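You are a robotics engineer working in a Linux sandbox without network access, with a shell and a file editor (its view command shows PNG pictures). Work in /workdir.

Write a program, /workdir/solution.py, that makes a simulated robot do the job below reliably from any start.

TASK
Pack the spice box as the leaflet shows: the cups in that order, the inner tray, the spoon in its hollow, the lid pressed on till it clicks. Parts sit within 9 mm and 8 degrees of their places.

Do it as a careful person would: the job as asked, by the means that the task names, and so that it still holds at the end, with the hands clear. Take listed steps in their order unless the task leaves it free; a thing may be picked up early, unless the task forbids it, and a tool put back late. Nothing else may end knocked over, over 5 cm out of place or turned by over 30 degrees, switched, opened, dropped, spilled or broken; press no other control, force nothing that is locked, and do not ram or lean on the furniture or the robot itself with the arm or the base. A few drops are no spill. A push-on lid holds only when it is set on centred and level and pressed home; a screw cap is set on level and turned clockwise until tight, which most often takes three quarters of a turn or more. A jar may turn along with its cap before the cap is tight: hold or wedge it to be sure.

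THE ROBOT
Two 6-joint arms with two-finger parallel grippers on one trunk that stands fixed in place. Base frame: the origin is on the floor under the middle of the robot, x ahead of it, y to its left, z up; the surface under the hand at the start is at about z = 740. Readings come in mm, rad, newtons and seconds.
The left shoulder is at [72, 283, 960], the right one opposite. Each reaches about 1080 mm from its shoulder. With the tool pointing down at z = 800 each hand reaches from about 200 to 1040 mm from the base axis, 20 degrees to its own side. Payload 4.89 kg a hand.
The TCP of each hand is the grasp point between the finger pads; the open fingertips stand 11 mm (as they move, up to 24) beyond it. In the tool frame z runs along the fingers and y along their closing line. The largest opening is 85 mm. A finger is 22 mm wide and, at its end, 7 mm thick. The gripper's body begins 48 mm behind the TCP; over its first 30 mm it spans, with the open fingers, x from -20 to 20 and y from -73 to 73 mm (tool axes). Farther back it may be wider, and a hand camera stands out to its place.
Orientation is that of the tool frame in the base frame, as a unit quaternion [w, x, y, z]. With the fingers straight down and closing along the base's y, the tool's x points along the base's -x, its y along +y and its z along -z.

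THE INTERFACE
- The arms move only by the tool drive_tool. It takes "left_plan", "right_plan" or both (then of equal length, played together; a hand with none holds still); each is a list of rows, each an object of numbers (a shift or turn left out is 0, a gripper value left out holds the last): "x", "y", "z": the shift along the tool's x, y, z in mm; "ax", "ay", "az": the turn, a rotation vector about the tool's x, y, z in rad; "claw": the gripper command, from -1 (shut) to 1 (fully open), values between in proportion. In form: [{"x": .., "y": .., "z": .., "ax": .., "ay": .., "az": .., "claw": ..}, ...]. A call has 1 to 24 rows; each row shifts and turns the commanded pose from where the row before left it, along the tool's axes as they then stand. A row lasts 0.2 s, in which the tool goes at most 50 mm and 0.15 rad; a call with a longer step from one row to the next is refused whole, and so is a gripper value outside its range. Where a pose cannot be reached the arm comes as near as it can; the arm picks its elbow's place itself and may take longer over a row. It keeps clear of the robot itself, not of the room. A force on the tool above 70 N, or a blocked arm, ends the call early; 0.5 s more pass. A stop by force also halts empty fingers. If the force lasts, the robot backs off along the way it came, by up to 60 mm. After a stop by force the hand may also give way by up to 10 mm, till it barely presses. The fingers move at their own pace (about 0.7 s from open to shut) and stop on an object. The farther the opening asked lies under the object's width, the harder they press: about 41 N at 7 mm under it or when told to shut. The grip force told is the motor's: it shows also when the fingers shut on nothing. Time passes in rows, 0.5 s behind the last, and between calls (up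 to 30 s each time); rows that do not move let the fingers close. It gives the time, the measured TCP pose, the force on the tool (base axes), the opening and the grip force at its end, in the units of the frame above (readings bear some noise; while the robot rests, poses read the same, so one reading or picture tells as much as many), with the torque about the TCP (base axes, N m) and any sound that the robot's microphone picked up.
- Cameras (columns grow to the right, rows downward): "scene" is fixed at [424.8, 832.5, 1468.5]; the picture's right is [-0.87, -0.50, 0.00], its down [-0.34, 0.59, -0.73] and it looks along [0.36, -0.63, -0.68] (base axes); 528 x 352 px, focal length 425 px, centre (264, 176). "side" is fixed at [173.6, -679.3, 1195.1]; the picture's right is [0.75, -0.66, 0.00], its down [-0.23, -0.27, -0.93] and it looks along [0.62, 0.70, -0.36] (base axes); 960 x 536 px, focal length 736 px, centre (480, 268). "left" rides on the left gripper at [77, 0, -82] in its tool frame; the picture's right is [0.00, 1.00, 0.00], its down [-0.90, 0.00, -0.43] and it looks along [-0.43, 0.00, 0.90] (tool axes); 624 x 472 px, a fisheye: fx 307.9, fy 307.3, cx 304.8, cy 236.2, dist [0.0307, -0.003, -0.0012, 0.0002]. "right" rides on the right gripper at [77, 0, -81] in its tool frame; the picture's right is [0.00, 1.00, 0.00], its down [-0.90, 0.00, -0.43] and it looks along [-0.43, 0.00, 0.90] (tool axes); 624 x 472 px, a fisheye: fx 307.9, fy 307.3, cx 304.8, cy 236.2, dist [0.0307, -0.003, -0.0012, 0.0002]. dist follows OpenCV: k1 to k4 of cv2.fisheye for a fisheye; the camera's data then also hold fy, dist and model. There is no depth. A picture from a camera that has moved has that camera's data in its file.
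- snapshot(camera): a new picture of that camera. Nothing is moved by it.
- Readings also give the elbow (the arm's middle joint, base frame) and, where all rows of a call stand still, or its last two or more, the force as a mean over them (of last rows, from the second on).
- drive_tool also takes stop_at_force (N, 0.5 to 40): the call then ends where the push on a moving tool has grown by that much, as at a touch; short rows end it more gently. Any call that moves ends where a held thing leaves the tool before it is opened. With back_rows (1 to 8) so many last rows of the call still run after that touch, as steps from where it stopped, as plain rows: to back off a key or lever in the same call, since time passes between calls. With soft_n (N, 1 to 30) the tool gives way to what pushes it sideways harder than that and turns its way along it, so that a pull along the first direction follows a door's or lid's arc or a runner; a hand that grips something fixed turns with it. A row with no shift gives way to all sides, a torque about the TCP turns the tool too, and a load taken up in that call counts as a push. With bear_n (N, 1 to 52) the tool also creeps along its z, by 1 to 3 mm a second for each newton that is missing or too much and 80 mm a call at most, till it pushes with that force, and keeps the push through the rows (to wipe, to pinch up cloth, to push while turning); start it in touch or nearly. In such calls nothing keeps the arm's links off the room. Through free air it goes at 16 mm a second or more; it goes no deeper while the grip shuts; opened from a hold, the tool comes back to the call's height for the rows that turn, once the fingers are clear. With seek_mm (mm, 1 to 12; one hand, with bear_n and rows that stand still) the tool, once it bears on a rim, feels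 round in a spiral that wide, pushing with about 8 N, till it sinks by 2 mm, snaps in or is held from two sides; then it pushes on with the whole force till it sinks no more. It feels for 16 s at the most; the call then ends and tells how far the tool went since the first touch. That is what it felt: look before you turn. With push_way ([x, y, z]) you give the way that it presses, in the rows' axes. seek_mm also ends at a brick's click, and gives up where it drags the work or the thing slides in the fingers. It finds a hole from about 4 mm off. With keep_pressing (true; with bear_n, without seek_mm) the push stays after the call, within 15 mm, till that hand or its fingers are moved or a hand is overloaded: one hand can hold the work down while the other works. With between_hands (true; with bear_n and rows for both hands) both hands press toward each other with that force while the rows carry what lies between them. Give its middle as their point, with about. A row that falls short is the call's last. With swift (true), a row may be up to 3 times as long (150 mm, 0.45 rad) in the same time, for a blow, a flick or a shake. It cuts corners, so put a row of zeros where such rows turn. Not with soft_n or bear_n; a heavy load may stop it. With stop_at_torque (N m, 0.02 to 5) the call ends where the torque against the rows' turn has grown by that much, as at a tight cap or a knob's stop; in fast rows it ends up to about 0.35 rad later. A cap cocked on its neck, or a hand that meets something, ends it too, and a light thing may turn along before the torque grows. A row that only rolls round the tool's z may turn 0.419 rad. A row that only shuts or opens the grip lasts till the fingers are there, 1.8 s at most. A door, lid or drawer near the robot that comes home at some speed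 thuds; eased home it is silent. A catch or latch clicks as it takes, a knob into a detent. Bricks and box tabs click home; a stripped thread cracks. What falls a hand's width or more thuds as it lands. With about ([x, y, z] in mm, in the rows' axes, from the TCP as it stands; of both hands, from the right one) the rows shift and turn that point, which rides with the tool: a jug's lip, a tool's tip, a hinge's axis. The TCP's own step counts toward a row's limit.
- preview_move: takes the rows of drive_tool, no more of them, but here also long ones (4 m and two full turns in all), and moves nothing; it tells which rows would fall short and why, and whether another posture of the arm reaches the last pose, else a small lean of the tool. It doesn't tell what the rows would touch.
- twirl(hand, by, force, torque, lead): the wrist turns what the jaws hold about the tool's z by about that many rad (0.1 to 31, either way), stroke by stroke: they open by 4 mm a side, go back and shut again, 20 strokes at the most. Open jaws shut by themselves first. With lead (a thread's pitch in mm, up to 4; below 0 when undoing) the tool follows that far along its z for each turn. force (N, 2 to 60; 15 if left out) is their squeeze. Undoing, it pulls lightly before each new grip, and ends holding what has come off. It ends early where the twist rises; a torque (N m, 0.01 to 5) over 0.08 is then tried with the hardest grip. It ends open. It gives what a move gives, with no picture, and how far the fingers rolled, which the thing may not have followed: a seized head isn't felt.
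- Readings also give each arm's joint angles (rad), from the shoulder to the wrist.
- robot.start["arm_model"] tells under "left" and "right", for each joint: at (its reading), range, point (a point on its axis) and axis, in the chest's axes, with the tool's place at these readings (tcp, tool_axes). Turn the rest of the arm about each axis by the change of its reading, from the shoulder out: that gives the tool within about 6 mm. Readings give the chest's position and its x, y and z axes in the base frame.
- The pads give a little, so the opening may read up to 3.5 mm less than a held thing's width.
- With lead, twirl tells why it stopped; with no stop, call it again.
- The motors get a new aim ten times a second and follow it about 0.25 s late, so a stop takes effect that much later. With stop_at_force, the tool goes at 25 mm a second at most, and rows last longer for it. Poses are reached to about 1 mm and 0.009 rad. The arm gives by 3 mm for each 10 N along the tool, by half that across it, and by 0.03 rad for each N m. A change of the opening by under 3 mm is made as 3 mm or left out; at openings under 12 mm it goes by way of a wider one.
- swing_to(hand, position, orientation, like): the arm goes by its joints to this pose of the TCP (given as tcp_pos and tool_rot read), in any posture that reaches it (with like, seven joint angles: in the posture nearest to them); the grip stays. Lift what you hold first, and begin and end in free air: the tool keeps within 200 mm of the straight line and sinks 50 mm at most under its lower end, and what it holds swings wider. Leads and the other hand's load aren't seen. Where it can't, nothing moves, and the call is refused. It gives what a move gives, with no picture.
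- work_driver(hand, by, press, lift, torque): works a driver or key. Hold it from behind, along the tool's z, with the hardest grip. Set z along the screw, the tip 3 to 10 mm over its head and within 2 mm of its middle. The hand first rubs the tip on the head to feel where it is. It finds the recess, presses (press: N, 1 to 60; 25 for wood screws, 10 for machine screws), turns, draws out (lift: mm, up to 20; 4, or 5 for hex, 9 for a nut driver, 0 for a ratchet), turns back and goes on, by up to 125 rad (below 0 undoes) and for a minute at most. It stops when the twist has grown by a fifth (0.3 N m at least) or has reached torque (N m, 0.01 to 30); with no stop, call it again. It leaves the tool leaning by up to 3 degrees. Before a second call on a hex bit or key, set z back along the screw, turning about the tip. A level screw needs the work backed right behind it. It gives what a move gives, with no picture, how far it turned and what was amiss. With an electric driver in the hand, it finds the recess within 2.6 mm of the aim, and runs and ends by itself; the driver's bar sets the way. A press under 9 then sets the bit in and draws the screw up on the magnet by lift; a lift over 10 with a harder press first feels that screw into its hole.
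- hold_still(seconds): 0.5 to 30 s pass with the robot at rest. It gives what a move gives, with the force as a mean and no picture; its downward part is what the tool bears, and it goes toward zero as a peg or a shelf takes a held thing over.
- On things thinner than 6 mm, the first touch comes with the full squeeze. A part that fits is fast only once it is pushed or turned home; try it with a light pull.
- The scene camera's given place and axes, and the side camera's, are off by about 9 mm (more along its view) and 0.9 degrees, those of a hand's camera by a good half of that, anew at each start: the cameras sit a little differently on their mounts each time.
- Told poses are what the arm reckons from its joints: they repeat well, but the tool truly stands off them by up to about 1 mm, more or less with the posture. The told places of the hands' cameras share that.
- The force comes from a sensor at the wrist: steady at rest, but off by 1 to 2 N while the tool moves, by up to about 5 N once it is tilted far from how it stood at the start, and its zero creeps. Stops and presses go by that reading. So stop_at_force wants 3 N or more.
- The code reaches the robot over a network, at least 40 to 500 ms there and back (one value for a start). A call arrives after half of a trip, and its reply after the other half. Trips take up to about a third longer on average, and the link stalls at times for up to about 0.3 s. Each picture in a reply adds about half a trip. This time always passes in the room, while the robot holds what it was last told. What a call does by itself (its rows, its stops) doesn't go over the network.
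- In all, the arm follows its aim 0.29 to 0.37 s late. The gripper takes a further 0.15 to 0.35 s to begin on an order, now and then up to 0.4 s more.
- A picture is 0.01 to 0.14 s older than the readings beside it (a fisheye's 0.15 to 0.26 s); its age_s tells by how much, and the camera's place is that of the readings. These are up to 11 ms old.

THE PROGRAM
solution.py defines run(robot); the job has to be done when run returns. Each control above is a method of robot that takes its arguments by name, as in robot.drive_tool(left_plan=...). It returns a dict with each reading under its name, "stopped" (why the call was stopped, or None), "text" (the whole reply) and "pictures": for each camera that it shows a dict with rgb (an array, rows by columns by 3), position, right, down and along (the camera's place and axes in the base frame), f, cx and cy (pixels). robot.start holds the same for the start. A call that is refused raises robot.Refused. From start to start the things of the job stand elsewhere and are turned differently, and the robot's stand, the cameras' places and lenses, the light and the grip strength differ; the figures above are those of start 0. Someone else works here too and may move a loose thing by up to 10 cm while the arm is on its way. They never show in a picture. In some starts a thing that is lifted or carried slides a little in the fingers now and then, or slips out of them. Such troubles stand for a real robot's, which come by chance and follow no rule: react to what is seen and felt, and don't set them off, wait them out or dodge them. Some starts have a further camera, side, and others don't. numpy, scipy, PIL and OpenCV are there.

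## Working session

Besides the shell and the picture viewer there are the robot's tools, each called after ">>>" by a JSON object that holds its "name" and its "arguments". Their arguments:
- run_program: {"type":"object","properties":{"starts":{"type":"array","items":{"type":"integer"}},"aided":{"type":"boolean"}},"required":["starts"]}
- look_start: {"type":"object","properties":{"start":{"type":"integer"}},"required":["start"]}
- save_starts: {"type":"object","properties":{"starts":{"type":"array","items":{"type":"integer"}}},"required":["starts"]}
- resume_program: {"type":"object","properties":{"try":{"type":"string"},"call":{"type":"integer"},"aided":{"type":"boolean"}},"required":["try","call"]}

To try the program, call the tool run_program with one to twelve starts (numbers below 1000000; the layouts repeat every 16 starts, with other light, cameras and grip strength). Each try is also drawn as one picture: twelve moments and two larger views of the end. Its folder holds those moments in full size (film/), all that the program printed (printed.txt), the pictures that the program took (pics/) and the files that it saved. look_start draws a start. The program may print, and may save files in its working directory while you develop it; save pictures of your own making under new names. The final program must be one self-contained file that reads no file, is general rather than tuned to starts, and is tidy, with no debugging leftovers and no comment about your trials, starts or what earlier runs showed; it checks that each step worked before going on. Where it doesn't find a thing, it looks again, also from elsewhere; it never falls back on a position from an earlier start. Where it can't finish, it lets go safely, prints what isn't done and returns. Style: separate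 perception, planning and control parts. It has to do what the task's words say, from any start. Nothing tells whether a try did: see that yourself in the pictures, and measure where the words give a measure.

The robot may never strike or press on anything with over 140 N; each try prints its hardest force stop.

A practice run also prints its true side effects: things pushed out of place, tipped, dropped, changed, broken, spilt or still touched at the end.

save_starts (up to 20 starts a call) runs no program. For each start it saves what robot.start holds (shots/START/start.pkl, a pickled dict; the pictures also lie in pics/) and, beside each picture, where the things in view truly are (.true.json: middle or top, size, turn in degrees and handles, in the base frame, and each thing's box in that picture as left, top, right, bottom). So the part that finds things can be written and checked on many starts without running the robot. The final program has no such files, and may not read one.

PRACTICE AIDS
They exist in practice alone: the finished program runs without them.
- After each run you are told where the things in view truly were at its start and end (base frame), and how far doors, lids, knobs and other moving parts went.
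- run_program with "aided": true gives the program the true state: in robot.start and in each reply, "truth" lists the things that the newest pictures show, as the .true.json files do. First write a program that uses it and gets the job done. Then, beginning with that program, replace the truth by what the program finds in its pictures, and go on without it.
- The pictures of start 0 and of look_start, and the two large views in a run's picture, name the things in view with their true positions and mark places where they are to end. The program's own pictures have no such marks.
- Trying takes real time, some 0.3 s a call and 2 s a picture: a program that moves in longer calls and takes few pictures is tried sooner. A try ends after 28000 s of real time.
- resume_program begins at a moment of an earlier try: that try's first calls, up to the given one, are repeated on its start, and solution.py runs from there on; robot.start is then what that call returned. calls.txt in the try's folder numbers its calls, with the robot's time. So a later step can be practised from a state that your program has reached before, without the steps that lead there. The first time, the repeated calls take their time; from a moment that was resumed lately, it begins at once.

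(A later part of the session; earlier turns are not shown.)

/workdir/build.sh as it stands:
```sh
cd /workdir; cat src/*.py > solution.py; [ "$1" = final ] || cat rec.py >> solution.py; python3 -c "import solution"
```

```bash
cd /workdir && cat src/d_plan.py src/e_ctrl.py
```

```text
# ======================================================================================
# Planning
# ======================================================================================

TRAVEL_Z = TABLE_Z + 155        # of the TCP: whatever it holds passes over the box


class Reach:
    """What one arm can reach, from the lengths and joint ranges of its model."""

    def __init__(self, model, chest):
        points, axes = vec(*model["point"]) + chest, vec(*model["axis"])

        def in_plane(first, second):
            link = points[second] - points[first]
            return np.linalg.norm(link - (link @ axes[1]) * axes[1])

        self.base = points[0]
        self.aside = (points[5] - points[0]) @ axes[1]
        self.length = in_plane(1, 3) + in_plane(3, 4)
        self.wrist = abs((points[6] - points[5]) @ axes[5])
        self.hand = abs((model["tcp"] + chest - points[5]) @ axes[6])
        self.roll_range = np.degrees(model["range"][6][1])

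    def posture(self, pose):
        """The arm's spare length and its wrist's roll at that pose."""
        x_axis, _, z_axis = pose.axes.T
        wrist = pose.position - self.hand * z_axis - self.base
        way = bearing(wrist) - np.degrees(np.arcsin(self.aside / max(np.hypot(*wrist[:2]), 200)))
        link = unit(np.cross(z_axis, heading(way + 90)))
        roll = np.degrees(np.arctan2(np.cross(link, x_axis) @ z_axis, -link @ x_axis))
        roll = pose.yaw - way + wrap(roll - pose.yaw + way)
        stretch = np.linalg.norm(wrist - self.wrist * link - self.aside * heading(way + 90))
        return self.length - stretch, roll

    def strain(self, pose):
        """Zero well within the arm's range, rising toward its ends, infinite beyond them."""
        spare, roll = self.posture(pose)
        spare_roll = self.roll_range - abs(roll)
        if spare < 5 or spare_roll < 5:
            return np.inf
        return 0.1 * max(0, 20 - spare) ** 2 + 0.3 * max(0, 15 - spare_roll) + 0.01 * abs(roll)

    def reaches(self, pose):
        spare, roll = self.posture(pose)
        return spare > 2 and abs(roll) < self.roll_range - 1

    def drawn_in(self, pose, spare=15):
        """The pose, shifted toward the shoulder as far as it takes to be reached with ease."""
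        inward = 5 * unit(at_height(self.base - pose.position, 0))
        for _ in range(120):
            if self.posture(pose)[0] >= spare:
                break
            pose = pose.shifted(inward)
        return pose

    def route(self, start, goal):
        """Poses that lead to the goal; where the straight way is out of reach, it bends inward."""
        line = [start.toward(goal, share) for share in np.linspace(0, 1, 17)[1:-1]]
        if all(self.reaches(pose) for pose in line):
            return [goal]
        return [self.drawn_in(pose, 10) for pose in line] + [goal]


class Layout:
    """What is known of the things on the table, and where the parts belong."""

    def __init__(self):
        self.parts = {}
        self.leaflet = None
        self.drawn = {}         # the leaflet's cups in their order, with their drawn places
        self.ring_yaw = -90.0   # the box is round: pack it as the leaflet looks from the robot
        self.lid_is_fast = False
        self.tried = defaultdict(list)      # the grasps made so far on each part

    @property
    def box(self):
        return self.parts["box"]

    @property
    def unpacked(self):
        """The parts that are not in their places yet, in the order of packing."""
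        names = [name for name in (*(self.drawn or CUPS), "tray", "spoon") if not self.is_in_place(name)]
        return names if self.lid_is_fast and self.is_in_place("lid") else names + ["lid"]

    def is_at_box(self, name):
        """Whether the part is in the box or lies on it."""
        part = self.parts.get(name)
        overhang = part and (0 if part.shape is SPOON else part.shape.radius - 5)
        return bool(part) and level_distance(part.centre, self.box.centre) < BOX.radius + overhang

    def is_in_place(self, name):
        if not self.drawn or name not in self.parts or (name == "spoon" and not self.is_in_place("tray")):
            return False
        return self.parts[name].is_at(self.place_of(name), 5.5, 6.0)

    def note_box(self, box):
        """Takes a new sighting of the box; if it was moved, what is in it went along."""
        shift = at_height(box.centre - self.box.centre, 0)
        if np.linalg.norm(shift) > 4:
            for name in [name for name in self.parts if self.is_at_box(name)]:
                self.parts[name] = replace(self.parts[name], centre=self.parts[name].centre + shift)
        elif not self.is_at_box("tray"):
            self.parts["box"] = box

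    def note_contents(self, seen):
        """Takes sightings of the parts in the box, and from the cups how the box is turned."""
        self.parts.update(seen)
        turns = [wrap(bearing(cup.centre - self.box.centre) - self.drawn[name] - self.ring_yaw)
                 for name, cup in seen.items() if self.drawn.get(name) is not None]
        if turns and np.ptp(turns) < 8 and abs(np.mean(turns)) > 2:
            self.ring_yaw = wrap(self.ring_yaw + np.mean(turns))

    def place_of(self, name):
        """Where the leaflet puts the part."""
        if name == "lid":
            return Part.standing(LID, self.box.foot + LID_SEAT * UP)
        if name == "tray":
            return Part.standing(TRAY, self.box.foot + TRAY_SEAT * UP, self.ring_yaw)
        if name == "spoon":
            tray = self.parts["tray"]
            hollow = tray.foot + TRAY_FLOOR * UP + HOLLOW_OFFSET * heading(tray.yaw - 90)
            return Part.standing(SPOON, hollow, tray.yaw)
        angle = self.drawn[name]
        outward = 0 if angle is None else RING_RADIUS * heading(self.ring_yaw + angle)
        return Part.standing(CUP, self.box.foot + BOX_FLOOR * UP + outward)

    def goal_of(self, name):
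        """The part's place; for a cup, eased away from the wall and from its neighbours."""
        place = self.place_of(name)
        others = [self.parts[cup].centre[:2] for cup in CUPS if cup != name and self.is_at_box(cup)]
        if place.shape is not CUP or not others:
            return place

        def crowding(xy):
            gaps = np.r_[np.linalg.norm(others - xy, axis=1) - 2 * CUP.radius,
                         BOX_INNER_RADIUS - CUP.radius - level_distance(xy, self.box.centre)]
            return np.r_[4 * np.maximum(0, 2.0 - gaps), xy - place.centre[:2]]

        eased = least_squares(crowding, place.centre[:2]).x
        return replace(place, centre=at_height(eased, place.centre[2]))

    def cover_askew(self):
        """The tray or the lid, if it lies on the box out of its place."""
        return next((name for name in ("lid", "tray")
                     if self.is_at_box(name) and not self.is_in_place(name)), None)

    def cup_in_way_of(self, name):
        """A stray cup in the box that takes up that cup's place."""
        strays = [cup for cup in self.unpacked if cup in CUPS and cup != name and self.is_at_box(cup)]
        return next((cup for cup in strays if name in CUPS and level_distance(
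            self.parts[cup].centre, self.place_of(name).centre) < 2 * CUP.radius), None)

    def perches(self, name):
        """Level places over the table where the part may have landed: a foot and a span each."""
        heights = {CUP: [BOX_FLOOR], TRAY: [TRAY_SEAT, BOX.rim_height], SPOON: [],
                   LID: [LID_SEAT, TRAY_SEAT + TRAY.rim_height]}[SHAPES[name]]
        feet = [self.box.foot + height * UP for height in heights]
        feet += [self.parts[other].foot + height * UP
                 for other, height in (("tray", TRAY_FLOOR), ("lid", LID.rim_height))
                 if other != name and other in self.parts]
        return [(foot, 85) for foot in feet]

    def spare_places(self, name, near):
        """Free places for the part on the near half of the table, the nearest first."""
        feet = sorted(vec(*product(range(610, 830, 30), range(-480, 481, 30), [TABLE_Z])),
                      key=lambda foot: level_distance(foot, near.centre))
        others = [part for other, part in self.parts.items() if other != name]
        return [Part.standing(near.shape, foot, near.yaw) for foot in feet if all(
            level_distance(foot, part.centre) > near.shape.radius + part.shape.radius + 45
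            for part in others)]

    def clearance(self, points, ignored=()):
        """The least distance of those points from the things, roughly."""
        gaps = [np.inf]
        for name, part in self.parts.items():
            if name in ignored:
                continue
            shape, out = part.shape, np.linalg.norm(points[:, :2] - part.centre[:2], axis=1)
            above = points[:, 2] - part.foot[2]
            beside = abs(out - shape.radius + 1) - 1 if shape is BOX else out - shape.radius
            if shape is TRAY:
                beside = abs(out - shape.radius + 4) - 4
            gaps.append(np.maximum(beside, above - shape.rim_height).min())
            if shape.grip_width:
                gaps.append(np.maximum(out - shape.grip_width / 2, above - shape.top_height).min())
        if self.leaflet:
            right, up, out = self.leaflet.axes @ (points - self.leaflet.foot).T
            gaps.append(np.max([abs(right) - LEAFLET_SIZE[0] / 2, up - LEAFLET_SIZE[1], out], 0).min() - 10)
        return min(gaps)


@lru_cache
def hand_points(opening):
    """Points (tool frame) along the edges of the gripper, the camera and the wrist."""
    blocks = gripper_blocks(opening) + [vec(*product((60, 105), (-22, 22), (-75, -125))),
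                                        vec(*product((-64, 40), (-40, 40), (-88, -280)))]
    shares = np.linspace(0, 1, 9)[:, None, None, None]
    points = [(block + shares * (block[:, None] - block)).reshape(-1, 3) for block in blocks]
    return np.unique(np.concatenate(points).round(), axis=0)


def grip_pose(part, yaw, tilt):
    """The pose in which the fingers hold the part's knob or handle, as low as they may go."""
    shape = part.shape
    spot = part.foot + shape.grip_height * UP
    if shape is SPOON:
        spot = spot + HANDLE_OFFSET * heading(part.yaw)
    toward_corner = 7.0 * np.clip(tilt / 25, -1, 1)
    spot = spot + (FINGER_HALF_WIDTH - abs(toward_corner)) * abs(np.sin(np.radians(tilt))) * UP
    pose = Pose(spot, yaw, tilt)
    pose = pose.shifted(-pose.axes @ vec(toward_corner, 0, fingertip_depth(shape.grip_width)))
    return pose.turned(levelling(part.normal).inv(), part.foot) if part.lean > 1 else pose


def as_gripped(part, tool):
    """The part once the closing fingers have centred it, and lined up the spoon's handle."""
    centre, yaw, closing = part.centre, part.yaw, tool.axes[:, 1]
    if part.shape is SPOON:
        yaw += wrap(2 * (tool.yaw - yaw)) / 2
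        centre = centre + HANDLE_OFFSET * (heading(part.yaw) - heading(yaw))
    return replace(part, centre=centre - tool.to_tool(centre)[1] * closing, yaw=yaw)


def carried(part, start, end):
    """The held part, after the hand went from one pose to the other."""
    turn = (end.yaw - start.yaw) * (part.shape in (TRAY, SPOON))
    return replace(part, centre=end.to_base(start.to_tool(part.centre)), yaw=part.yaw + turn,
                   normal=tuple(end.axes @ start.axes.T @ part.normal))


def pose_to_set(tool, held, goal):
    """The hand's pose that brings the held part, as it lies in the fingers, level to the goal."""
    turn = Rotation.from_euler("z", wrap(goal.yaw - held.yaw), degrees=True)
    if held.lean > 100 / held.shape.radius:     # more than the picture's doubt
        turn = turn * levelling(held.normal)
    return tool.turned(turn, held.centre).shifted(goal.centre - held.centre)


@dataclass(frozen=True)
class Grasp:
    """How a hand is turned, and how far it is open, to take a part or to leave it."""
    yaw: float
    tilt: float
    opening: float
    cost: float = 0.0

    def pose(self, part):
        return grip_pose(part, self.yaw, self.tilt)


@dataclass(frozen=True)
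class Transfer:
    side: str
    pick: Grasp
    place: Grasp
    cost: float


def release_opening(shape):
    return shape.grip_width + 7


def rated(grasp, layout, reach, name, part):
    """The grasp with the cost of its strain, and of things near the hand or in the camera's
    sight; None if it won't do."""
    pose = grasp.pose(part)
    strain = reach.strain(pose)
    if strain < np.inf:
        strain = max(strain, reach.strain(pose.at_height(TRAVEL_Z)))
    if strain == np.inf:
        return None
    hand = hand_points(grasp.opening)
    points = pose.to_base(hand)
    gap = layout.clearance(points, [name])
    if gap < 1.5 or np.min(points[:, 2] - 15 * (hand[:, 2] < -40)) < TABLE_Z:
        return None
    sight_gap = layout.clearance(np.linspace(part.centre, pose.to_base(CAMERA_PLACE), 25), [name])
    cost = strain + 2 * max(0, 7 - gap) + 0.1 * max(0, 25 - gap) + max(0, 15 - sight_gap)
    return replace(grasp, cost=grasp.cost + cost)


def grasp_choices(layout, part, tilt, skews):
    """Grasps all round the part. The spoon is held across its handle, or that many degrees askew."""
    shape = part.shape
    cramped = shape is not LID and level_distance(part.centre, layout.box.centre) < BOX.radius
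    opening = release_opening(shape) if cramped else shape.grip_width + 22
    if shape is SPOON:
        return [Grasp(wrap(part.yaw) + turn + skew, tilt, opening + abs(skew) / 3, 0.3 * abs(skew))
                for turn in range(-360, 361, 180) for skew in ((0,) if cramped else skews)]
    return [Grasp(wrap(part.yaw) + turn, tilt, opening) for turn in range(-400, 401, 10)]


def pairing_cost(layout, part, goal, pick, place):
    """Infinite unless the two grasps give the part its yaw. Low if the hand turns little and
    the camera is over the box's middle, the tray's hollow or the spoon's bowl."""
    cost = pick.cost + place.cost + 0.015 * abs(place.yaw - pick.yaw)
    if part.shape not in (TRAY, SPOON):
        return cost - 0.03 * heading(place.yaw) @ np.clip(goal.centre - layout.box.centre, -60, 60)
    if abs(wrap(place.yaw - pick.yaw - goal.yaw + part.yaw)) > (1 if part.shape is TRAY else 60):
        return np.inf
    return cost + 0.04 * abs(wrap(place.yaw - goal.yaw - (90 if part.shape is TRAY else 0)))


def plan_transfer(layout, reaches, name, goal):
    """The best way to bring a part to a goal in one grip, or None. Far parts are reached by
    leaning the hand about its closing line, which keeps the pads upright."""
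    part, best = layout.parts[name], None
    for tilt, (side, reach) in product(sorted(range(-50, 26, 5), key=abs), reaches.items()):
        tilt_cost = 0.6 * abs(tilt) + 0.02 * max(0, tilt) ** 2
        if best and tilt_cost > best.cost + 2:
            continue
        picks = [rated(grasp, layout, reach, name, part)
                 for grasp in grasp_choices(layout, part, tilt, range(-40, 41, 10))]
        places = [rated(grasp, layout, reach, name, goal)
                  for grasp in grasp_choices(layout, goal, tilt, [0]) if any(picks)]
        for pick, place in product(filter(None, picks), filter(None, places)):
            repeats = sum(abs(wrap(pick.yaw - tried.yaw)) < 45 for tried in layout.tried[name])
            cost = tilt_cost + pairing_cost(layout, part, goal, pick, place) + 6 * max(0, repeats - 1)
            if cost < (best.cost if best else np.inf):
                best = Transfer(side, pick, place, cost)
    return best


def rest_pose(side):
    return Pose(vec(480, 540 * SIDES[side], TABLE_Z + 300))


def survey_poses(side):
    """Poses from which a hand's camera sees its half of the table."""
    sign = SIDES[side]
    return [Pose(vec(x, sign * y, TABLE_Z + 310), sign * yaw, tilt) for x, y, yaw, tilt in
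            ((690, 430, 0, 0), (690, 120, 0, 0), (860, 130, -10, 10), (900, 450, 0, 10))]


def pose_over(reach, point, turn, height):
    """A pose from which the camera looks down on the point, turned from the arm's bearing."""
    yaw = bearing(point - reach.base) + turn
    return reach.drawn_in(Pose(at_height(point, TABLE_Z + height) + 25 * heading(yaw), yaw))


def calibration_poses(reach, box):
    way = bearing(box.centre - reach.base)
    return [reach.drawn_in(Pose(box.centre + height * UP + ahead * heading(way + turn)
                                + aside * heading(way + turn + 90), way + turn, tilt))
            for turn, tilt, height, ahead, aside in
            ((-150, -25, 100, -20, 0), (-80, 0, 150, 10, 70), (0, 0, 75, 25, 0),
             (120, 0, 80, 20, 0), (50, 15, 150, 50, -70))]


def leaflet_search_pose(reach, box):
    return reach.drawn_in(Pose(at_height(box.centre + vec(120, 0, 0), TABLE_Z + 290), 0, 50))


def reading_poses(reach, leaflet):
    """Poses that show the sheet's upper row of steps, with the fingers clear of it."""
    return [reach.drawn_in(Pose(leaflet.to_base((aside, 250)) + out * leaflet.axes[2], leaflet.yaw, 50))
            for aside, out in ((60, 200), (0, 260))]


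# ======================================================================================
# Control
# ======================================================================================

TOUCH_FORCE = 5.0
PRESS_FORCE = 55.0
GIVE = 0.5                      # of the arm along the tool, in mm for each newton
TRIES_PER_PART = 8


class Mishap(Exception):
    """A step didn't go as planned; things have to be looked at again."""


class Stuck(Exception):
    """The job can't be finished."""


def claw_for(opening):
    return float(np.clip(2 * opening / FULL_OPENING - 1, -1, 1))


def row_between(start, end):
    turn = Rotation.from_matrix(start.axes.T @ end.axes).as_rotvec()
    values = np.round([*start.to_tool(end.position), *turn], 6)
    return dict(zip(("x", "y", "z", "ax", "ay", "az"), map(float, values)))


def steps_between(start, goal, step):
    turn = np.hypot(abs(goal.yaw - start.yaw) + abs(goal.roll - start.roll), goal.tilt - start.tilt)
    count = int(max(np.linalg.norm(goal.position - start.position) / step, turn / 7.5)) + 1
    return [start.toward(goal, (index + 1) / count) for index in range(count)]


class Arm:
    """Moves one hand and takes its pictures. aim is the pose that it is told to hold."""

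    def __init__(self, robot, side):
        self.robot, self.side, self.reply = robot, side, robot.start
        self.reach = Reach(robot.start["arm_model"][side], vec(*robot.start["chest position"]))
        self.mount = np.zeros(6)
        self.aim = Pose(np.zeros(3))
        self.aim = self.pose
        self.load = None        # the held part, and the hand's pose when it was there
        self.heard = ""

    def reading(self, name):
        return self.reply[f"{self.side}_{name}"]

    @property
    def pose(self):
        axes = Rotation.from_quat(np.roll(self.reading("tool_rot"), -1)).as_matrix()
        return Pose.from_axes(self.reading("tcp_pos"), axes, self.aim.yaw)

    @property
    def opening(self):
        return self.reading("gripper_width")

    @property
    def push(self):
        """How hard the hand presses down."""
        return self.reading("force")[2]

    @property
    def held(self):
        return self.load and carried(*self.load, self.pose)

    @held.setter
    def held(self, part):
        self.load = part and (part, self.pose)

    def distance_from(self, pose):
        here = self.pose
        return np.linalg.norm(here.position - pose.position) + 100 * np.linalg.norm(here.axes - pose.axes)

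    def look(self):
        reply = self.robot.snapshot(camera=self.side)
        self.heard += str(reply.get("heard", ""))
        return View(reply["pictures"][self.side], self.pose, self.opening, self.mount)

    def drive(self, rows, **options):
        try:
            self.reply = self.robot.drive_tool(**{f"{self.side}_plan": rows}, **options)
        except self.robot.Refused as refusal:
            raise Mishap(f"a move was refused ({refusal})") from refusal
        self.heard += str(self.reply.get("heard", ""))
        if self.load and self.opening < 3:
            self.load = None
            return "the part slipped out of the fingers"
        return self.reply["stopped"]

    def move(self, goals, step=45.0, opening=None, **options):
        """Goes through the poses in straight lines. Returns why it was stopped, or None."""
        poses = [self.aim]
        for goal in goals:
            poses += steps_between(poses[-1], goal, step)
        poses += poses[-1:] * 2
        for first in range(0, len(poses) - 1, 24):
            stretch = poses[first:first + 25]
            rows = [row_between(*pair) for pair in zip(stretch, stretch[1:])]
            if opening is not None:
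                rows[0]["claw"] = claw_for(opening)
            stopped = self.drive(rows, **options)
            self.aim = min(stretch, key=self.distance_from) if stopped else stretch[-1]
            if stopped or abs(self.push) < TOUCH_FORCE:
                astray = stopped or self.distance_from(self.aim) > 4
                self.aim = self.aim.toward(self.pose, 1.0 if astray else 0.4)
            if stopped:
                return stopped
        return None

    def move_freely(self, goals, **options):
        stopped = self.move(goals, **options)
        if stopped:
            raise Mishap(stopped)

    def rise(self):
        for spare in (2, 30):
            if self.aim.position[2] < TRAVEL_Z - 8:
                clear = self.aim.shifted(8 * UP)
                self.move_freely([clear, self.reach.drawn_in(clear.at_height(TRAVEL_Z), spare)], step=25)

    def travel(self, goal, **options):
        self.rise()
        self.move_freely(self.reach.route(self.aim, goal), **options)

    def feel_toward(self, goal, step=4.0):
        """Goes slowly till it is at the goal or touches. Returns how high over the goal it is."""
        self.move([goal], step=step, stop_at_force=TOUCH_FORCE)
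        return self.pose.position[2] - goal.position[2]

    def set_opening(self, opening):
        self.drive([{"claw": claw_for(opening)}, {}, {}])

    def release(self):
        self.load = None
        self.set_opening(self.opening + 7)


class Hands:
    """The two arms. Only one of them is over the work at a time."""

    def __init__(self, robot):
        self.arms = {side: Arm(robot, side) for side in SIDES}
        self.reaches = {side: arm.reach for side, arm in self.arms.items()}
        self.active = self.arms["left"]

    def use(self, side):
        for arm in self.arms.values():
            if arm.side != side:
                self.rest(arm)
        self.active = self.arms[side]
        return self.active

    @staticmethod
    def rest(arm):
        if arm.distance_from(rest_pose(arm.side)) > 20:
            arm.travel(rest_pose(arm.side), opening=FULL_OPENING)

    def look_from(self, side, pose):
        arm = self.use(side)
        arm.travel(pose, opening=FULL_OPENING)
        return arm.look()
```

```bash
cd /workdir && cat src/f_job.py; cat rec.py
```

```text
class Scout:
    """Takes the cameras round, with empty hands, and notes in the layout what they show."""

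    def __init__(self, hands, layout):
        self.hands, self.layout = hands, layout

    def table_views(self):
        for side in sorted(SIDES, key=lambda side: side != self.hands.active.side):
            for pose in survey_poses(side):
                yield side, self.hands.look_from(side, pose)

    def views_round(self, point):
        """Views of a spot from several sides, then of the whole table."""
        arm = self.hands.active
        for turn, height in ((0, 260), (100, 200), (-100, 200)):
            yield self.hands.look_from(arm.side, pose_over(arm.reach, point, turn, height))
        yield from (view for _, view in self.table_views())

    def survey(self):
        """Finds the box, calibrates both cameras on its rim and notes the parts on the table."""
        views, parts = list(self.table_views()), self.layout.parts
        box = best_of(find_on_table(view, ["box"]).get("box") for _, view in views)
        parts["box"] = box or self.search("box", self.hands.active.aim.position)
        for side in (views[-1][0], views[0][0]):
            self.calibrate(self.hands.arms[side])
        for side, view in views:
            view = view.corrected(self.hands.arms[side].mount)
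            for name, part in find_on_table(view, self.layout.unpacked).items():
                parts[name] = best_of([parts.get(name), part])

    def calibrate(self, arm):
        for _ in range(3):
            poses = calibration_poses(arm.reach, self.layout.box)
            fit = calibrate_mount([self.hands.look_from(arm.side, pose) for pose in poses], self.layout.box)
            if fit:
                arm.mount, self.layout.parts["box"] = fit
                return
            self.layout.parts["box"] = self.search("box", self.layout.box.centre)
        raise Stuck(f"the {arm.side} camera's views of the box don't agree")

    def read_leaflet(self):
        layout, hands = self.layout, self.hands
        for side in sorted(SIDES, key=lambda side: side != hands.active.side):
            view = hands.look_from(side, leaflet_search_pose(hands.reaches[side], layout.box))
            leaflet = find_leaflet(view, layout.box.centre + vec(350, 0, 0), 300)
            for pose in reading_poses(hands.reaches[side], leaflet) if leaflet else ():
                view = hands.look_from(side, pose)
                layout.leaflet = find_leaflet(view, leaflet.foot, 30) or leaflet
                layout.drawn = read_leaflet(view, layout.leaflet)
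                if layout.drawn:
                    return
        raise Stuck("the leaflet could not be read")

    def search(self, name, near):
        """Looks for a thing, first round a point: on the other parts, and on the table."""
        perches = [] if name == "box" else self.layout.perches(name)
        for view in self.views_round(near):
            for foot, span in perches:
                part = find_parts(view, [name], foot, span).get(name)
                if part:
                    return part
            part = find_on_table(view, [name]).get(name)
            if part:
                return part
        raise Stuck(f"the {label(name)} was not found")

    def view_of_box(self):
        """A close view from over the box, wherever it stands now."""
        arm, layout = self.hands.active, self.layout
        turn = np.clip(arm.aim.yaw - bearing(layout.box.centre - arm.reach.base), -140, 140)
        for turn in (turn, 0, 90):
            view = self.hands.look_from(arm.side, pose_over(arm.reach, layout.box.centre, turn, 155))
            box = find_box(view, layout.box.foot, 25)
            layout.note_box(box or self.search("box", layout.box.centre))
            if box:
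                return view
        raise Stuck("the box can't be made out from close by")

    def inspect_box(self):
        """Notes the box and the uppermost parts in it. Returns those that have left their places."""
        layout, view = self.layout, self.view_of_box()
        layer = next((names for names in (["lid"], ["tray", "spoon"]) if layout.is_in_place(names[0])), CUPS)
        names, seen = [name for name in layer if layout.is_in_place(name)], {}
        for name in names:
            part = measure_part(view, name, layout.parts[name], resting=True)
            if part and (name not in CUPS or cup_name(view, part.centre) == name):
                seen[name] = part
        if layer is CUPS:
            seen = find_parts(view, names, layout.box.foot + BOX_FLOOR * UP, 70) | seen
        layout.note_contents(seen)
        return [name for name in names if name not in seen or not layout.is_in_place(name)]


class Packer:
    """Does the job step by step, choosing each step from what the layout then holds."""

    def __init__(self, robot):
        self.hands, self.layout = Hands(robot), Layout()
        self.scout = Scout(self.hands, self.layout)
        self.current = None     # the part that is being handled
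        self.lost = []          # parts that are not where the layout has them
        self.box_is_checked = False

    def pack(self):
        self.scout.survey()
        self.scout.read_leaflet()
        for _ in range(30 * TRIES_PER_PART):
            if not self.layout.unpacked and not self.lost and self.box_is_checked:
                return
            try:
                self.step()
            except Mishap as mishap:
                print(f"Looking again: {mishap}.")
                self.box_is_checked = False
                self.lost = [self.current] if self.current else self.lost
        raise Stuck("too many steps went wrong")

    def step(self):
        layout = self.layout
        if self.hands.active.held:
            self.put_down()
        elif self.lost:
            self.find(self.lost[0])
            self.current, self.lost = None, self.lost[1:]
        elif layout.cover_askew():
            self.set_aside(layout.cover_askew())
        elif not self.box_is_checked:
            self.lost = self.scout.inspect_box()
            self.box_is_checked = True
        else:
            self.bring(layout.unpacked[0])

    def find(self, name):
        arm, last = self.hands.active, self.layout.parts.get(name)
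        near = last.centre if last and name != self.current else arm.aim.position
        self.layout.parts[name] = self.scout.search(name, near)

    def bring(self, name):
        """Puts the part in its place, or first does what that takes."""
        layout = self.layout
        if name not in layout.parts:
            self.find(name)
        stray = layout.cup_in_way_of(name)
        plan = not stray and plan_transfer(layout, self.hands.reaches, name, layout.goal_of(name))
        if not plan:
            self.set_aside(stray or name)
            return
        arm = self.take(name, plan)
        if not layout.is_in_place(name):
            view = self.carry(arm, plan.place.pose(layout.goal_of(name)))
            self.check_box_stands(view)
            self.lower(arm, layout.goal_of(name))
        if name == "lid":
            self.press_home(arm)
        self.let_go(arm, layout.goal_of(name))

    def set_aside(self, name):
        """Moves the part to a free place on the table, where it is easy to take."""
        layout = self.layout
        for goal in layout.spare_places(name, layout.parts[name])[:40:8]:
            plan = plan_transfer(layout, self.hands.reaches, name, goal)
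            if plan:
                arm = self.take(name, plan)
                self.carry(arm, plan.place.pose(goal))
                self.lower(arm, goal)
                self.let_go(arm, goal)
                return
        raise Stuck(f"the {label(name)} lies where no hand can take it")

    def put_down(self):
        """Sets the held part on the nearest free place of the table."""
        arm = self.hands.active
        for goal in self.layout.spare_places(self.current, arm.held):
            pose = pose_to_set(arm.pose, arm.held, goal)
            if arm.reach.reaches(pose):
                arm.travel(pose.at_height(TRAVEL_Z))
                arm.feel_toward(pose.shifted(-8 * UP))
                self.let_go(arm, goal)
                return
        raise Stuck("there is no room to set a part down")

    # ---- Skills ------------------------------------------------------------------------

    def take(self, name, plan):
        """Grips the part, looking at it from above and again from close by."""
        self.layout.tried[name].append(plan.pick)
        if len(self.layout.tried[name]) > TRIES_PER_PART:
            raise Stuck(f"the {label(name)} would not go into its place")
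        arm, part, grasp = self.hands.use(plan.side), self.layout.parts[name], plan.pick
        self.current, arm.heard, shape = name, "", part.shape
        part = self.confirm(self.hands.look_from(plan.side, grasp.pose(part).at_height(TRAVEL_Z)), part)
        over_top = (shape.top_height - shape.grip_height + 8) * vec(*part.normal)
        arm.move_freely([grasp.pose(part).shifted(over_top)], step=15, opening=grasp.opening)
        part = self.confirm(arm.look(), part)
        if arm.feel_toward(grasp.pose(part), step=5.0) > 4:
            raise Mishap(f"the fingers met something over the {label(name)}")
        arm.set_opening(0)
        if abs(arm.opening - shape.grip_width) > 3.5:
            arm.release()
            raise Mishap(f"the fingers missed the {label(name)}")
        arm.held = as_gripped(part, arm.pose)
        return arm

    def confirm(self, view, part):
        """The part as this view shows it; a poor view only tells that it is still there."""
        seen = measure_part(view, self.current, part, resting=True)
        if not seen or not seen.is_at(part, 15 if seen.quality > 0.5 else 6, 10):
            raise Mishap(f"the {label(self.current)} is not where it was seen")
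        self.layout.parts[self.current] = seen if seen.quality > 0.5 else part
        return self.layout.parts[self.current]

    def carry(self, arm, pose):
        """Lifts the held part and takes it over that pose. Returns the view from there."""
        arm.rise()
        self.look_at_load(arm)
        arm.travel(pose.at_height(TRAVEL_Z), step=35)
        return self.look_at_load(arm)

    def look_at_load(self, arm):
        """Measures how the part lies in the fingers, as it may have slid."""
        view = arm.look()
        arm.held = measure_part(view, self.current, arm.held) or arm.held
        return view

    def check_box_stands(self, view):
        if SHAPES[self.current] in (CUP, SPOON):
            box = find_box(view, self.layout.box.foot, 130)
            if box and not box.is_at(self.layout.box, 4, 5):
                self.layout.note_box(box)
                raise Mishap("the box has been moved")

    def lower(self, arm, goal):
        """Lowers the held part till it rests at the goal's height."""
        over_edges = {CUP: 42, TRAY: 24, LID: 22, SPOON: 12}[goal.shape] * UP
        for _ in range(3):
            arm.feel_toward(pose_to_set(arm.pose, arm.held, goal).shifted(over_edges), step=5.0)
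            if arm.held:
                self.look_at_load(arm)
                target = pose_to_set(arm.pose, arm.held, goal)
                arm.move_freely([target.shifted(over_edges)], step=5.0, stop_at_force=TOUCH_FORCE)
                if abs(arm.feel_toward(target.shifted(-8 * UP), step=3.0) - 8) < 4.5 and arm.held:
                    return
            if not arm.held:
                break
        raise Mishap(f"the {label(self.current)} did not come to rest in its place")

    def press_home(self, arm):
        """Presses the lid down, harder and harder, till it clicks; then eases off."""
        def clicked():
            return "snap" in arm.heard or "click" in arm.heard

        for _ in range(20):
            if clicked() or arm.push > PRESS_FORCE or arm.move([arm.aim.shifted(-2 * UP)], step=1.1):
                break
        self.layout.lid_is_fast = clicked()
        arm.move([arm.aim.shifted(GIVE * arm.push * UP)], step=5.0)

    def let_go(self, arm, goal):
        self.layout.parts[self.current] = goal
        self.box_is_checked = False
        arm.release()
        arm.rise()
        self.current = None

    def withdraw(self):
        """Sets down what is still held, where it is if need be, and takes the hands away."""
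        for arm in sorted(self.hands.arms.values(), key=lambda arm: arm is not self.hands.active):
            for _ in range(3):
                try:
                    if arm.held:
                        arm.feel_toward(arm.aim.shifted((TABLE_Z - 5 - arm.held.foot[2]) * UP))
                        arm.release()
                    self.hands.rest(arm)
                    break
                except Mishap as mishap:
                    print(f"While taking the {arm.side} hand away: {mishap}.")


def label(name):
    return f"{name} cup" if name in CUPS else name


def run(robot):
    packer = Packer(robot)
    try:
        packer.pack()
        print("The spice box is packed and its lid has clicked.")
    except (Stuck, Mishap) as trouble:
        print(f"Not finished: {trouble}. Not done: {', '.join(map(label, packer.layout.unpacked))}.")
    packer.withdraw()


_run = run
RESUME = None
def run(robot):
    import pickle, traceback, builtins, copy, base64, time
    np.set_printoptions(suppress=True, precision=2, legacy='1.25')
    log = []; states = {}
    out = open('trace.txt', 'w')
    def say(*a):
        builtins.print(*a, file=out); out.flush()
    globals()['print'] = lambda *a: say('!!', *a)
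    def P(p):
        return p and '(%.1f %.1f %.1f yaw %.1f lean %.1f q %.2f)' % (*p.centre, wrap(p.yaw), p.lean, p.quality)
    def wrapm(cls, name, before=None, after=None):
        f = getattr(cls, name)
        def g(*a, **k):
            b = before(*a, **k) if before else None
            r = f(*a, **k)
            if after: after(r, b, *a, **k)
            return r
        setattr(cls, name, g)
    def spy(v, b, self):
        log.append(dict(side=self.side, picture={k: (x if k != 'rgb' else cv2.imencode('.png', x)[1]) for k, x in v.picture.items()}, tool=(v.tool.position, v.tool.yaw, v.tool.tilt, v.tool.roll), opening=v.opening, mount=self.mount, truth=R.truth, call=R.n))
        say('  #%d view %d' % (R.n, len(log) - 1))
    wrapm(Arm, 'look', after=spy)
    def pk(p): return (p.centre.tolist(), float(p.yaw), tuple(map(float, p.normal)))
    def save(self, name):
        L = self.layout
        states[R.n] = dict(parts={n: pk(p) for n, p in L.parts.items()}, drawn=L.drawn, ring=float(L.ring_yaw), leaf=(L.leaflet.foot.tolist(), float(L.leaflet.yaw)), active=self.hands.active.side,
                           arms={s: (a.mount.tolist(), float(a.aim.yaw)) for s, a in self.hands.arms.items()})
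        say('===== bring', name, 'call', R.n, P(L.parts.get(name)))
    wrapm(Packer, 'bring', save)
    wrapm(Packer, 'set_aside', lambda s, n: say('!! set_aside', n))
    wrapm(Packer, 'put_down', lambda s: say('!! put_down'))
    wrapm(Packer, 'take', lambda s, n, p: say('plan', p.side, 'tilt', p.pick.tilt, 'yaw %.0f -> %.0f' % (p.pick.yaw, p.place.yaw), 'open %.0f cost %.1f' % (p.pick.opening, p.cost)))
    wrapm(Packer, 'confirm', after=lambda r, b, s, v, p: say('confirm', P(r)))
    def la(r, e, s, arm):
        h = arm.held
        say('inhand', arm.pose.to_tool(h.centre) - arm.pose.to_tool(e.centre), 'lean %.1f dyaw %.1f q %.2f' % (h.lean, wrap(h.yaw - e.yaw), h.quality))
    wrapm(Packer, 'look_at_load', lambda s, arm: arm.held, la)
    wrapm(Packer, 'lower', after=lambda r, b, s, arm, goal: say('lowered', s.current, arm.held.centre - goal.centre))
    wrapm(Packer, 'press_home', after=lambda r, b, s, arm: say('pressed', s.layout.lid_is_fast, arm.heard))
    wrapm(Scout, 'search', after=lambda r, b, s, n, near: say('!! found', n, P(r), 'view', len(log) - 1))
    wrapm(Scout, 'calibrate', after=lambda r, b, s, arm: say('calib', arm.side, arm.mount * vec(1, 1, 1, 57, 57, 57), P(s.layout.box)))
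    wrapm(Scout, 'survey', after=lambda r, b, s: [say('survey', n, P(s.layout.parts.get(n))) for n in SHAPES])
    def ins(r, b, s):
        L = s.layout
        say('inspect', P(L.box), 'ring %.1f' % L.ring_yaw, ' '.join('%s%s' % (n, (L.parts[n].centre - L.place_of(n).centre).round(1).tolist() + ([round(wrap(L.parts[n].yaw - L.place_of(n).yaw), 1)] if n not in CUPS else [])) for n in L.parts if n != 'box' and L.is_at_box(n)))
        if r: say('!! missing', r, 'view', len(log) - 1)
    wrapm(Scout, 'inspect_box', after=ins)
    if RESUME:
        def restore(s):
            L = s.layout; S = RESUME
            L.parts = {n: Part(SHAPES[n], vec(*c), y, nn) for n, (c, y, nn) in S['parts'].items()}
            L.drawn, L.ring_yaw, L.leaflet = S['drawn'], S['ring'], Leaflet(vec(*S['leaf'][0]), S['leaf'][1])
            s.hands.active = s.hands.arms[S['active']]
            for side, (m, yaw) in S['arms'].items():
                a = s.hands.arms[side]; a.mount = vec(*m); a.aim = replace(a.aim, yaw=yaw); a.aim = a.pose
        Scout.survey = restore; Scout.read_leaflet = lambda s: None
    class R:
        start = robot.start; Refused = robot.Refused; n = 0; truth = None
        def __getattr__(s, name):
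            def f(**k):
                r = getattr(robot, name)(**k); R.n += 1; R.truth = r.get('truth')
                if name == 'drive_tool':
                    h = 'left' if 'left_plan' in k else 'right'
                    st = (r['stopped'] or '').replace('the force on the tool changed by as much as was asked', 'touch').split(';')[0]
                    say('  #%d' % R.n, r['time'], h[0], len(k[h + '_plan']), 'feel' if 'stop_at_force' in k else '', r[h + '_tcp_pos'], 'F', r[h + '_force'], 'w', r[h + '_gripper_width'], r[h + '_gripper_force'], st)
                if r.get('heard'): say('!! heard' if r['heard'] != 'snap' else 'heard', r['heard'])
                return r
            return f
    try:
        _run(R())
    except Exception:
        say('!! CRASH', traceback.format_exc()); builtins.print(traceback.format_exc()[-300:])
    finally:
        say('cpu', time.process_time())
        pickle.dump(log, open('log.pkl', 'wb')); pickle.dump(states, open('states.pkl', 'wb'))
```

```bash
cd /workdir && cp solution.py drop_prog_old.py && diff <(cat src/*.py) solution.py | head -80; bash build.sh final && wc -l solution.py
```

```text
1498a1499,1605
> 
> def run(robot):
>     from itertools import islice
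>     p = Packer(robot); L = p.layout
>     p.scout.survey(); p.scout.read_leaflet()
>     seed = int(abs(L.box.centre[1]) * 100)
>     rng = np.random.default_rng(seed)
>     def drop(name, lo, hi):
>         plan = plan_transfer(L, p.hands.reaches, name, L.spare_places(name, L.parts[name])[0])
>         arm = p.take(name, plan); arm.rise()
>         out = unit(at_height(arm.held.centre - L.box.centre, 0))
>         d = rng.uniform(lo, hi)
>         def over(d): return arm.reach.drawn_in(arm.aim.shifted(at_height(L.box.centre + d * out - arm.held.centre, 0)))
>         arm.travel(over(d + 60))
>         arm.load = None
>         arm.move([over(d - 40)], step=20, opening=arm.opening + 8)
>         for v in islice(p.scout.views_round(arm.aim.position), 3): pass
>         print('DROPPED', name, round(d))
>         L.parts.pop(name)
>     normal = int(rng.integers(0, 4))
>     for i, name in enumerate(L.drawn):
>         try:
>             if i < normal: p.bring(name)
>             else: drop(name, 45, 135)
>         except Mishap as m: print(m)
>     for name, lo, hi in (('spoon', 100, 200), ('tray', 20, 150) if seed % 2 else ('lid', 20, 150)):
>         try: drop(name, lo, hi)
>         except Mishap as m: print(m)
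> 
> 
> _run = run
> RESUME = None
> def run(robot):
>     import pickle, traceback, builtins, copy, base64, time
>     np.set_printoptions(suppress=True, precision=2, legacy='1.25')
>     log = []; states = {}
>     out = open('trace.txt', 'w')
>     def say(*a):
>         builtins.print(*a, file=out); out.flush()
>     globals()['print'] = lambda *a: say('!!', *a)
>     def P(p):
>         return p and '(%.1f %.1f %.1f yaw %.1f lean %.1f q %.2f)' % (*p.centre, wrap(p.yaw), p.lean, p.quality)
>     def wrapm(cls, name, before=None, after=None):
>         f = getattr(cls, name)
>         def g(*a, **k):
>             b = before(*a, **k) if before else None
>             r = f(*a, **k)
>             if after: after(r, b, *a, **k)
>             return r
>         setattr(cls, name, g)
>     def spy(v, b, self):
>         log.append(dict(side=self.side, picture={k: (x if k != 'rgb' else cv2.imencode('.png', x)[1]) for k, x in v.picture.items()}, tool=(v.tool.position, v.tool.yaw, v.tool.tilt, v.tool.roll), opening=v.opening, mount=self.mount, truth=R.truth, call=R.n))
>         say('  #%d view %d' % (R.n, len(log) - 1))
>     wrapm(Arm, 'look', after=spy)
>     def pk(p): return (p.centre.tolist(), float(p.yaw), tuple(map(float, p.normal)))
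>     def save(self, name):
>         L = self.layout
>         states[R.n] = dict(parts={n: pk(p) for n, p in L.parts.items()}, drawn=L.drawn, ring=float(L.ring_yaw), leaf=(L.leaflet.foot.tolist(), float(L.leaflet.yaw)), active=self.hands.active.side,
>                            arms={s: (a.mount.tolist(), float(a.aim.yaw)) for s, a in self.hands.arms.items()})
>         say('===== bring', name, 'call', R.n, P(L.parts.get(name)))
>     wrapm(Packer, 'bring', save)
>     wrapm(Packer, 'set_aside', lambda s, n: say('!! set_aside', n))
>     wrapm(Packer, 'put_down', lambda s: say('!! put_down'))
>     wrapm(Packer, 'take', lambda s, n, p: say('plan', p.side, 'tilt', p.pick.tilt, 'yaw %.0f -> %.0f' % (p.pick.yaw, p.place.yaw), 'open %.0f cost %.1f' % (p.pick.opening, p.cost)))
>     wrapm(Packer, 'confirm', after=lambda r, b, s, v, p: say('confirm', P(r)))
>     def la(r, e, s, arm):
>         h = arm.held
>         say('inhand', arm.pose.to_tool(h.centre) - arm.pose.to_tool(e.centre), 'lean %.1f dyaw %.1f q %.2f' % (h.lean, wrap(h.yaw - e.yaw), h.quality))
>     wrapm(Packer, 'look_at_load', lambda s, arm: arm.held, la)
>     wrapm(Packer, 'lower', after=lambda r, b, s, arm, goal: say('lowered', s.current, arm.held.centre - goal.centre))
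>     wrapm(Packer, 'press_home', after=lambda r, b, s, arm: say('pressed', s.layout.lid_is_fast, arm.heard))
>     wrapm(Scout, 'search', after=lambda r, b, s, n, near: say('!! found', n, P(r), 'view', len(log) - 1))
>     wrapm(Scout, 'calibrate', after=lambda r, b, s, arm: say('calib', arm.side, arm.mount * vec(1, 1, 1, 57, 57, 57), P(s.layout.box)))
>     wrapm(Scout, 'survey', after=lambda r, b, s: [say('survey', n, P(s.layout.parts.get(n))) for n in SHAPES])
>     def ins(r, b, s):
>         L = s.layout
>         say('inspect', P(L.box), 'ring %.1f' % L.ring_yaw, ' '.join('%s%s' % (n, (L.parts[n].centre - L.place_of(n).centre).round(1).tolist() + ([round(wrap(L.parts[n].yaw - L.place_of(n).yaw), 1)] if n not in CUPS else [])) for n in L.parts if n != 'box' and L.is_at_box(n)))
>         if r: say('!! missing', r, 'view', len(log) - 1)
>     wrapm(Scout, 'inspect_box', after=ins)
1498 solution.py
```

>>> {"name": "run_program", "arguments": {"starts": [200,201,202,203]}}

```text
start 200: the program ran to its end; ended at 483 s after 249 calls; force stops 0; side effects: none; picture: runs/012_start200/film.png
truly, at the start (base frame, mm): round spice box middle [743.0, 141.0, 776.0], turned -5.0 degrees; white salt cup middle [949.0, -91.0, 764.0], turned -177.0 degrees; yellow turmeric cup middle [961.0, 483.0, 764.0], turned 172.0 degrees; red chilli powder cup middle [897.0, 140.0, 764.0], turned 95.0 degrees; green fennel seed cup middle [838.0, -165.0, 764.0], turned 108.0 degrees; black mustard seed cup middle [984.0, 76.0, 764.0], turned 8.0 degrees; orange sambar powder cup middle [918.0, 383.0, 764.0], turned -88.0 degrees; brown cumin cup middle [910.0, -256.0, 764.0], turned -61.0 degrees; inner tray middle [744.0, 407.0, 749.0], turned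 127.0 degrees; spice spoon middle [1062.0, 503.0, 745.0], turned 144.0 degrees; spice box lid middle [652.0, -88.0, 759.0], turned -179.0 degrees
truly, at the end (base frame, mm): round spice box middle [743.0, 141.0, 776.0], turned -5.0 degrees; white salt cup middle [743.0, 141.0, 768.0], turned -177.0 degrees; yellow turmeric cup middle [802.0, 141.0, 768.0], turned 173.0 degrees; red chilli powder cup middle [773.0, 91.0, 768.0], turned 95.0 degrees; green fennel seed cup middle [714.0, 90.0, 768.0], turned 109.0 degrees; black mustard seed cup middle [683.0, 141.0, 768.0], turned -122.0 degrees; orange sambar powder cup middle [713.0, 192.0, 768.0], turned -89.0 degrees; brown cumin cup middle [772.0, 192.0, 768.0], turned -62.0 degrees; inner tray middle [744.0, 140.0, 805.0], turned -91.0 degrees; spice spoon middle [698.0, 142.0, 804.0], turned -90.0 degrees; spice box lid middle [743.0, 141.0, 820.0], turned -178.0 degrees
The spice box is packed and its lid has clicked.

start 201: the program ran to its end; ended at 438 s after 242 calls; force stops 0; side effects: none; picture: runs/012_start201/film.png
truly, at the start (base frame, mm): round spice box middle [768.0, -42.0, 776.0], turned -3.0 degrees; white salt cup middle [865.0, -387.0, 764.0], turned -6.0 degrees; yellow turmeric cup middle [872.0, 425.0, 764.0], turned 49.0 degrees; red chilli powder cup middle [955.0, -392.0, 764.0], turned -166.0 degrees; green fennel seed cup middle [836.0, -272.0, 764.0], turned -40.0 degrees; black mustard seed cup middle [944.0, 79.0, 764.0], turned -43.0 degrees; orange sambar powder cup middle [935.0, -40.0, 764.0], turned -165.0 degrees; brown cumin cup middle [924.0, -189.0, 764.0], turned 177.0 degrees; inner tray middle [761.0, 191.0, 749.0], turned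 -72.0 degrees; spice spoon middle [729.0, 389.0, 745.0], turned -26.0 degrees; spice box lid middle [604.0, -337.0, 759.0], turned -137.0 degrees
truly, at the end (base frame, mm): round spice box middle [768.0, -42.0, 776.0], turned -3.0 degrees; white salt cup middle [767.0, -42.0, 768.0], turned -6.0 degrees; yellow turmeric cup middle [828.0, -42.0, 768.0], turned 48.0 degrees; red chilli powder cup middle [797.0, -93.0, 768.0], turned -167.0 degrees; green fennel seed cup middle [739.0, -92.0, 768.0], turned -41.0 degrees; black mustard seed cup middle [710.0, -41.0, 768.0], turned -163.0 degrees; orange sambar powder cup middle [738.0, 9.0, 768.0], turned -95.0 degrees; brown cumin cup middle [796.0, 8.0, 768.0], turned 177.0 degrees; inner tray middle [768.0, -42.0, 805.0], turned -90.0 degrees; spice spoon middle [722.0, -43.0, 804.0], turned -90.0 degrees; spice box lid middle [768.0, -42.0, 820.0], turned -137.0 degrees
The spice box is packed and its lid has clicked.

start 202: the program ran to its end; ended at 466 s after 247 calls; force stops 0; side effects: none; picture: runs/012_start202/film.png
truly, at the start (base frame, mm): round spice box middle [746.0, 1.0, 776.0], turned 85.0 degrees; white salt cup middle [1040.0, -297.0, 764.0], turned -26.0 degrees; yellow turmeric cup middle [754.0, 552.0, 764.0], turned 80.0 degrees; red chilli powder cup middle [897.0, 62.0, 764.0], turned -9.0 degrees; green fennel seed cup middle [901.0, -410.0, 764.0], turned 109.0 degrees; black mustard seed cup middle [826.0, 366.0, 764.0], turned -176.0 degrees; orange sambar powder cup middle [889.0, 241.0, 764.0], turned -145.0 degrees; brown cumin cup middle [932.0, -264.0, 764.0], turned -123.0 degrees; inner tray middle [592.0, 305.0, 749.0], turned 65.0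 degrees; spice spoon middle [1012.0, 338.0, 745.0], turned 27.0 degrees; spice box lid middle [718.0, -234.0, 759.0], turned -101.0 degrees
truly, at the end (base frame, mm): round spice box middle [746.0, 2.0, 776.0], turned 85.0 degrees; white salt cup middle [746.0, 2.0, 768.0], turned -5.0 degrees; yellow turmeric cup middle [805.0, 2.0, 768.0], turned 80.0 degrees; red chilli powder cup middle [775.0, -50.0, 768.0], turned -39.0 degrees; green fennel seed cup middle [717.0, -50.0, 768.0], turned 109.0 degrees; black mustard seed cup middle [688.0, 2.0, 768.0], turned -176.0 degrees; orange sambar powder cup middle [717.0, 52.0, 768.0], turned -145.0 degrees; brown cumin cup middle [776.0, 54.0, 768.0], turned -123.0 degrees; inner tray middle [746.0, 2.0, 805.0], turned -90.0 degrees; spice spoon middle [700.0, 4.0, 804.0], turned -90.0 degrees; spice box lid middle [746.0, 2.0, 820.0], turned -101.0 degrees
The spice box is packed and its lid has clicked.

start 203: the program ran to its end; ended at 469 s after 244 calls; force stops 0; side effects: none; picture: runs/012_start203/film.png
truly, at the start (base frame, mm): round spice box middle [727.0, 132.0, 776.0], turned 84.0 degrees; white salt cup middle [884.0, -208.0, 764.0], turned -162.0 degrees; yellow turmeric cup middle [765.0, 317.0, 764.0], turned -92.0 degrees; red chilli powder cup middle [837.0, -111.0, 764.0], turned 152.0 degrees; green fennel seed cup middle [994.0, -244.0, 764.0], turned -90.0 degrees; black mustard seed cup middle [924.0, 581.0, 764.0], turned -139.0 degrees; orange sambar powder cup middle [960.0, 244.0, 764.0], turned -177.0 degrees; brown cumin cup middle [951.0, -15.0, 764.0], turned -13.0 degrees; inner tray middle [717.0, 461.0, 749.0], turned 3.0 degrees; spice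 spoon middle [926.0, 383.0, 745.0], turned -113.0 degrees; spice box lid middle [634.0, -211.0, 759.0], turned 157.0 degrees
truly, at the end (base frame, mm): round spice box middle [727.0, 132.0, 776.0], turned 84.0 degrees; white salt cup middle [726.0, 132.0, 768.0], turned -161.0 degrees; yellow turmeric cup middle [787.0, 133.0, 768.0], turned -92.0 degrees; red chilli powder cup middle [757.0, 81.0, 768.0], turned 153.0 degrees; green fennel seed cup middle [698.0, 82.0, 768.0], turned -179.0 degrees; black mustard seed cup middle [668.0, 132.0, 768.0], turned -158.0 degrees; orange sambar powder cup middle [698.0, 183.0, 768.0], turned -67.0 degrees; brown cumin cup middle [756.0, 183.0, 768.0], turned 7.0 degrees; inner tray middle [727.0, 132.0, 805.0], turned -90.0 degrees; spice spoon middle [680.0, 133.0, 804.0], turned -91.0 degrees; spice box lid middle [727.0, 132.0, 820.0], turned 157.0 degrees
The spice box is packed and its lid has clicked.
```

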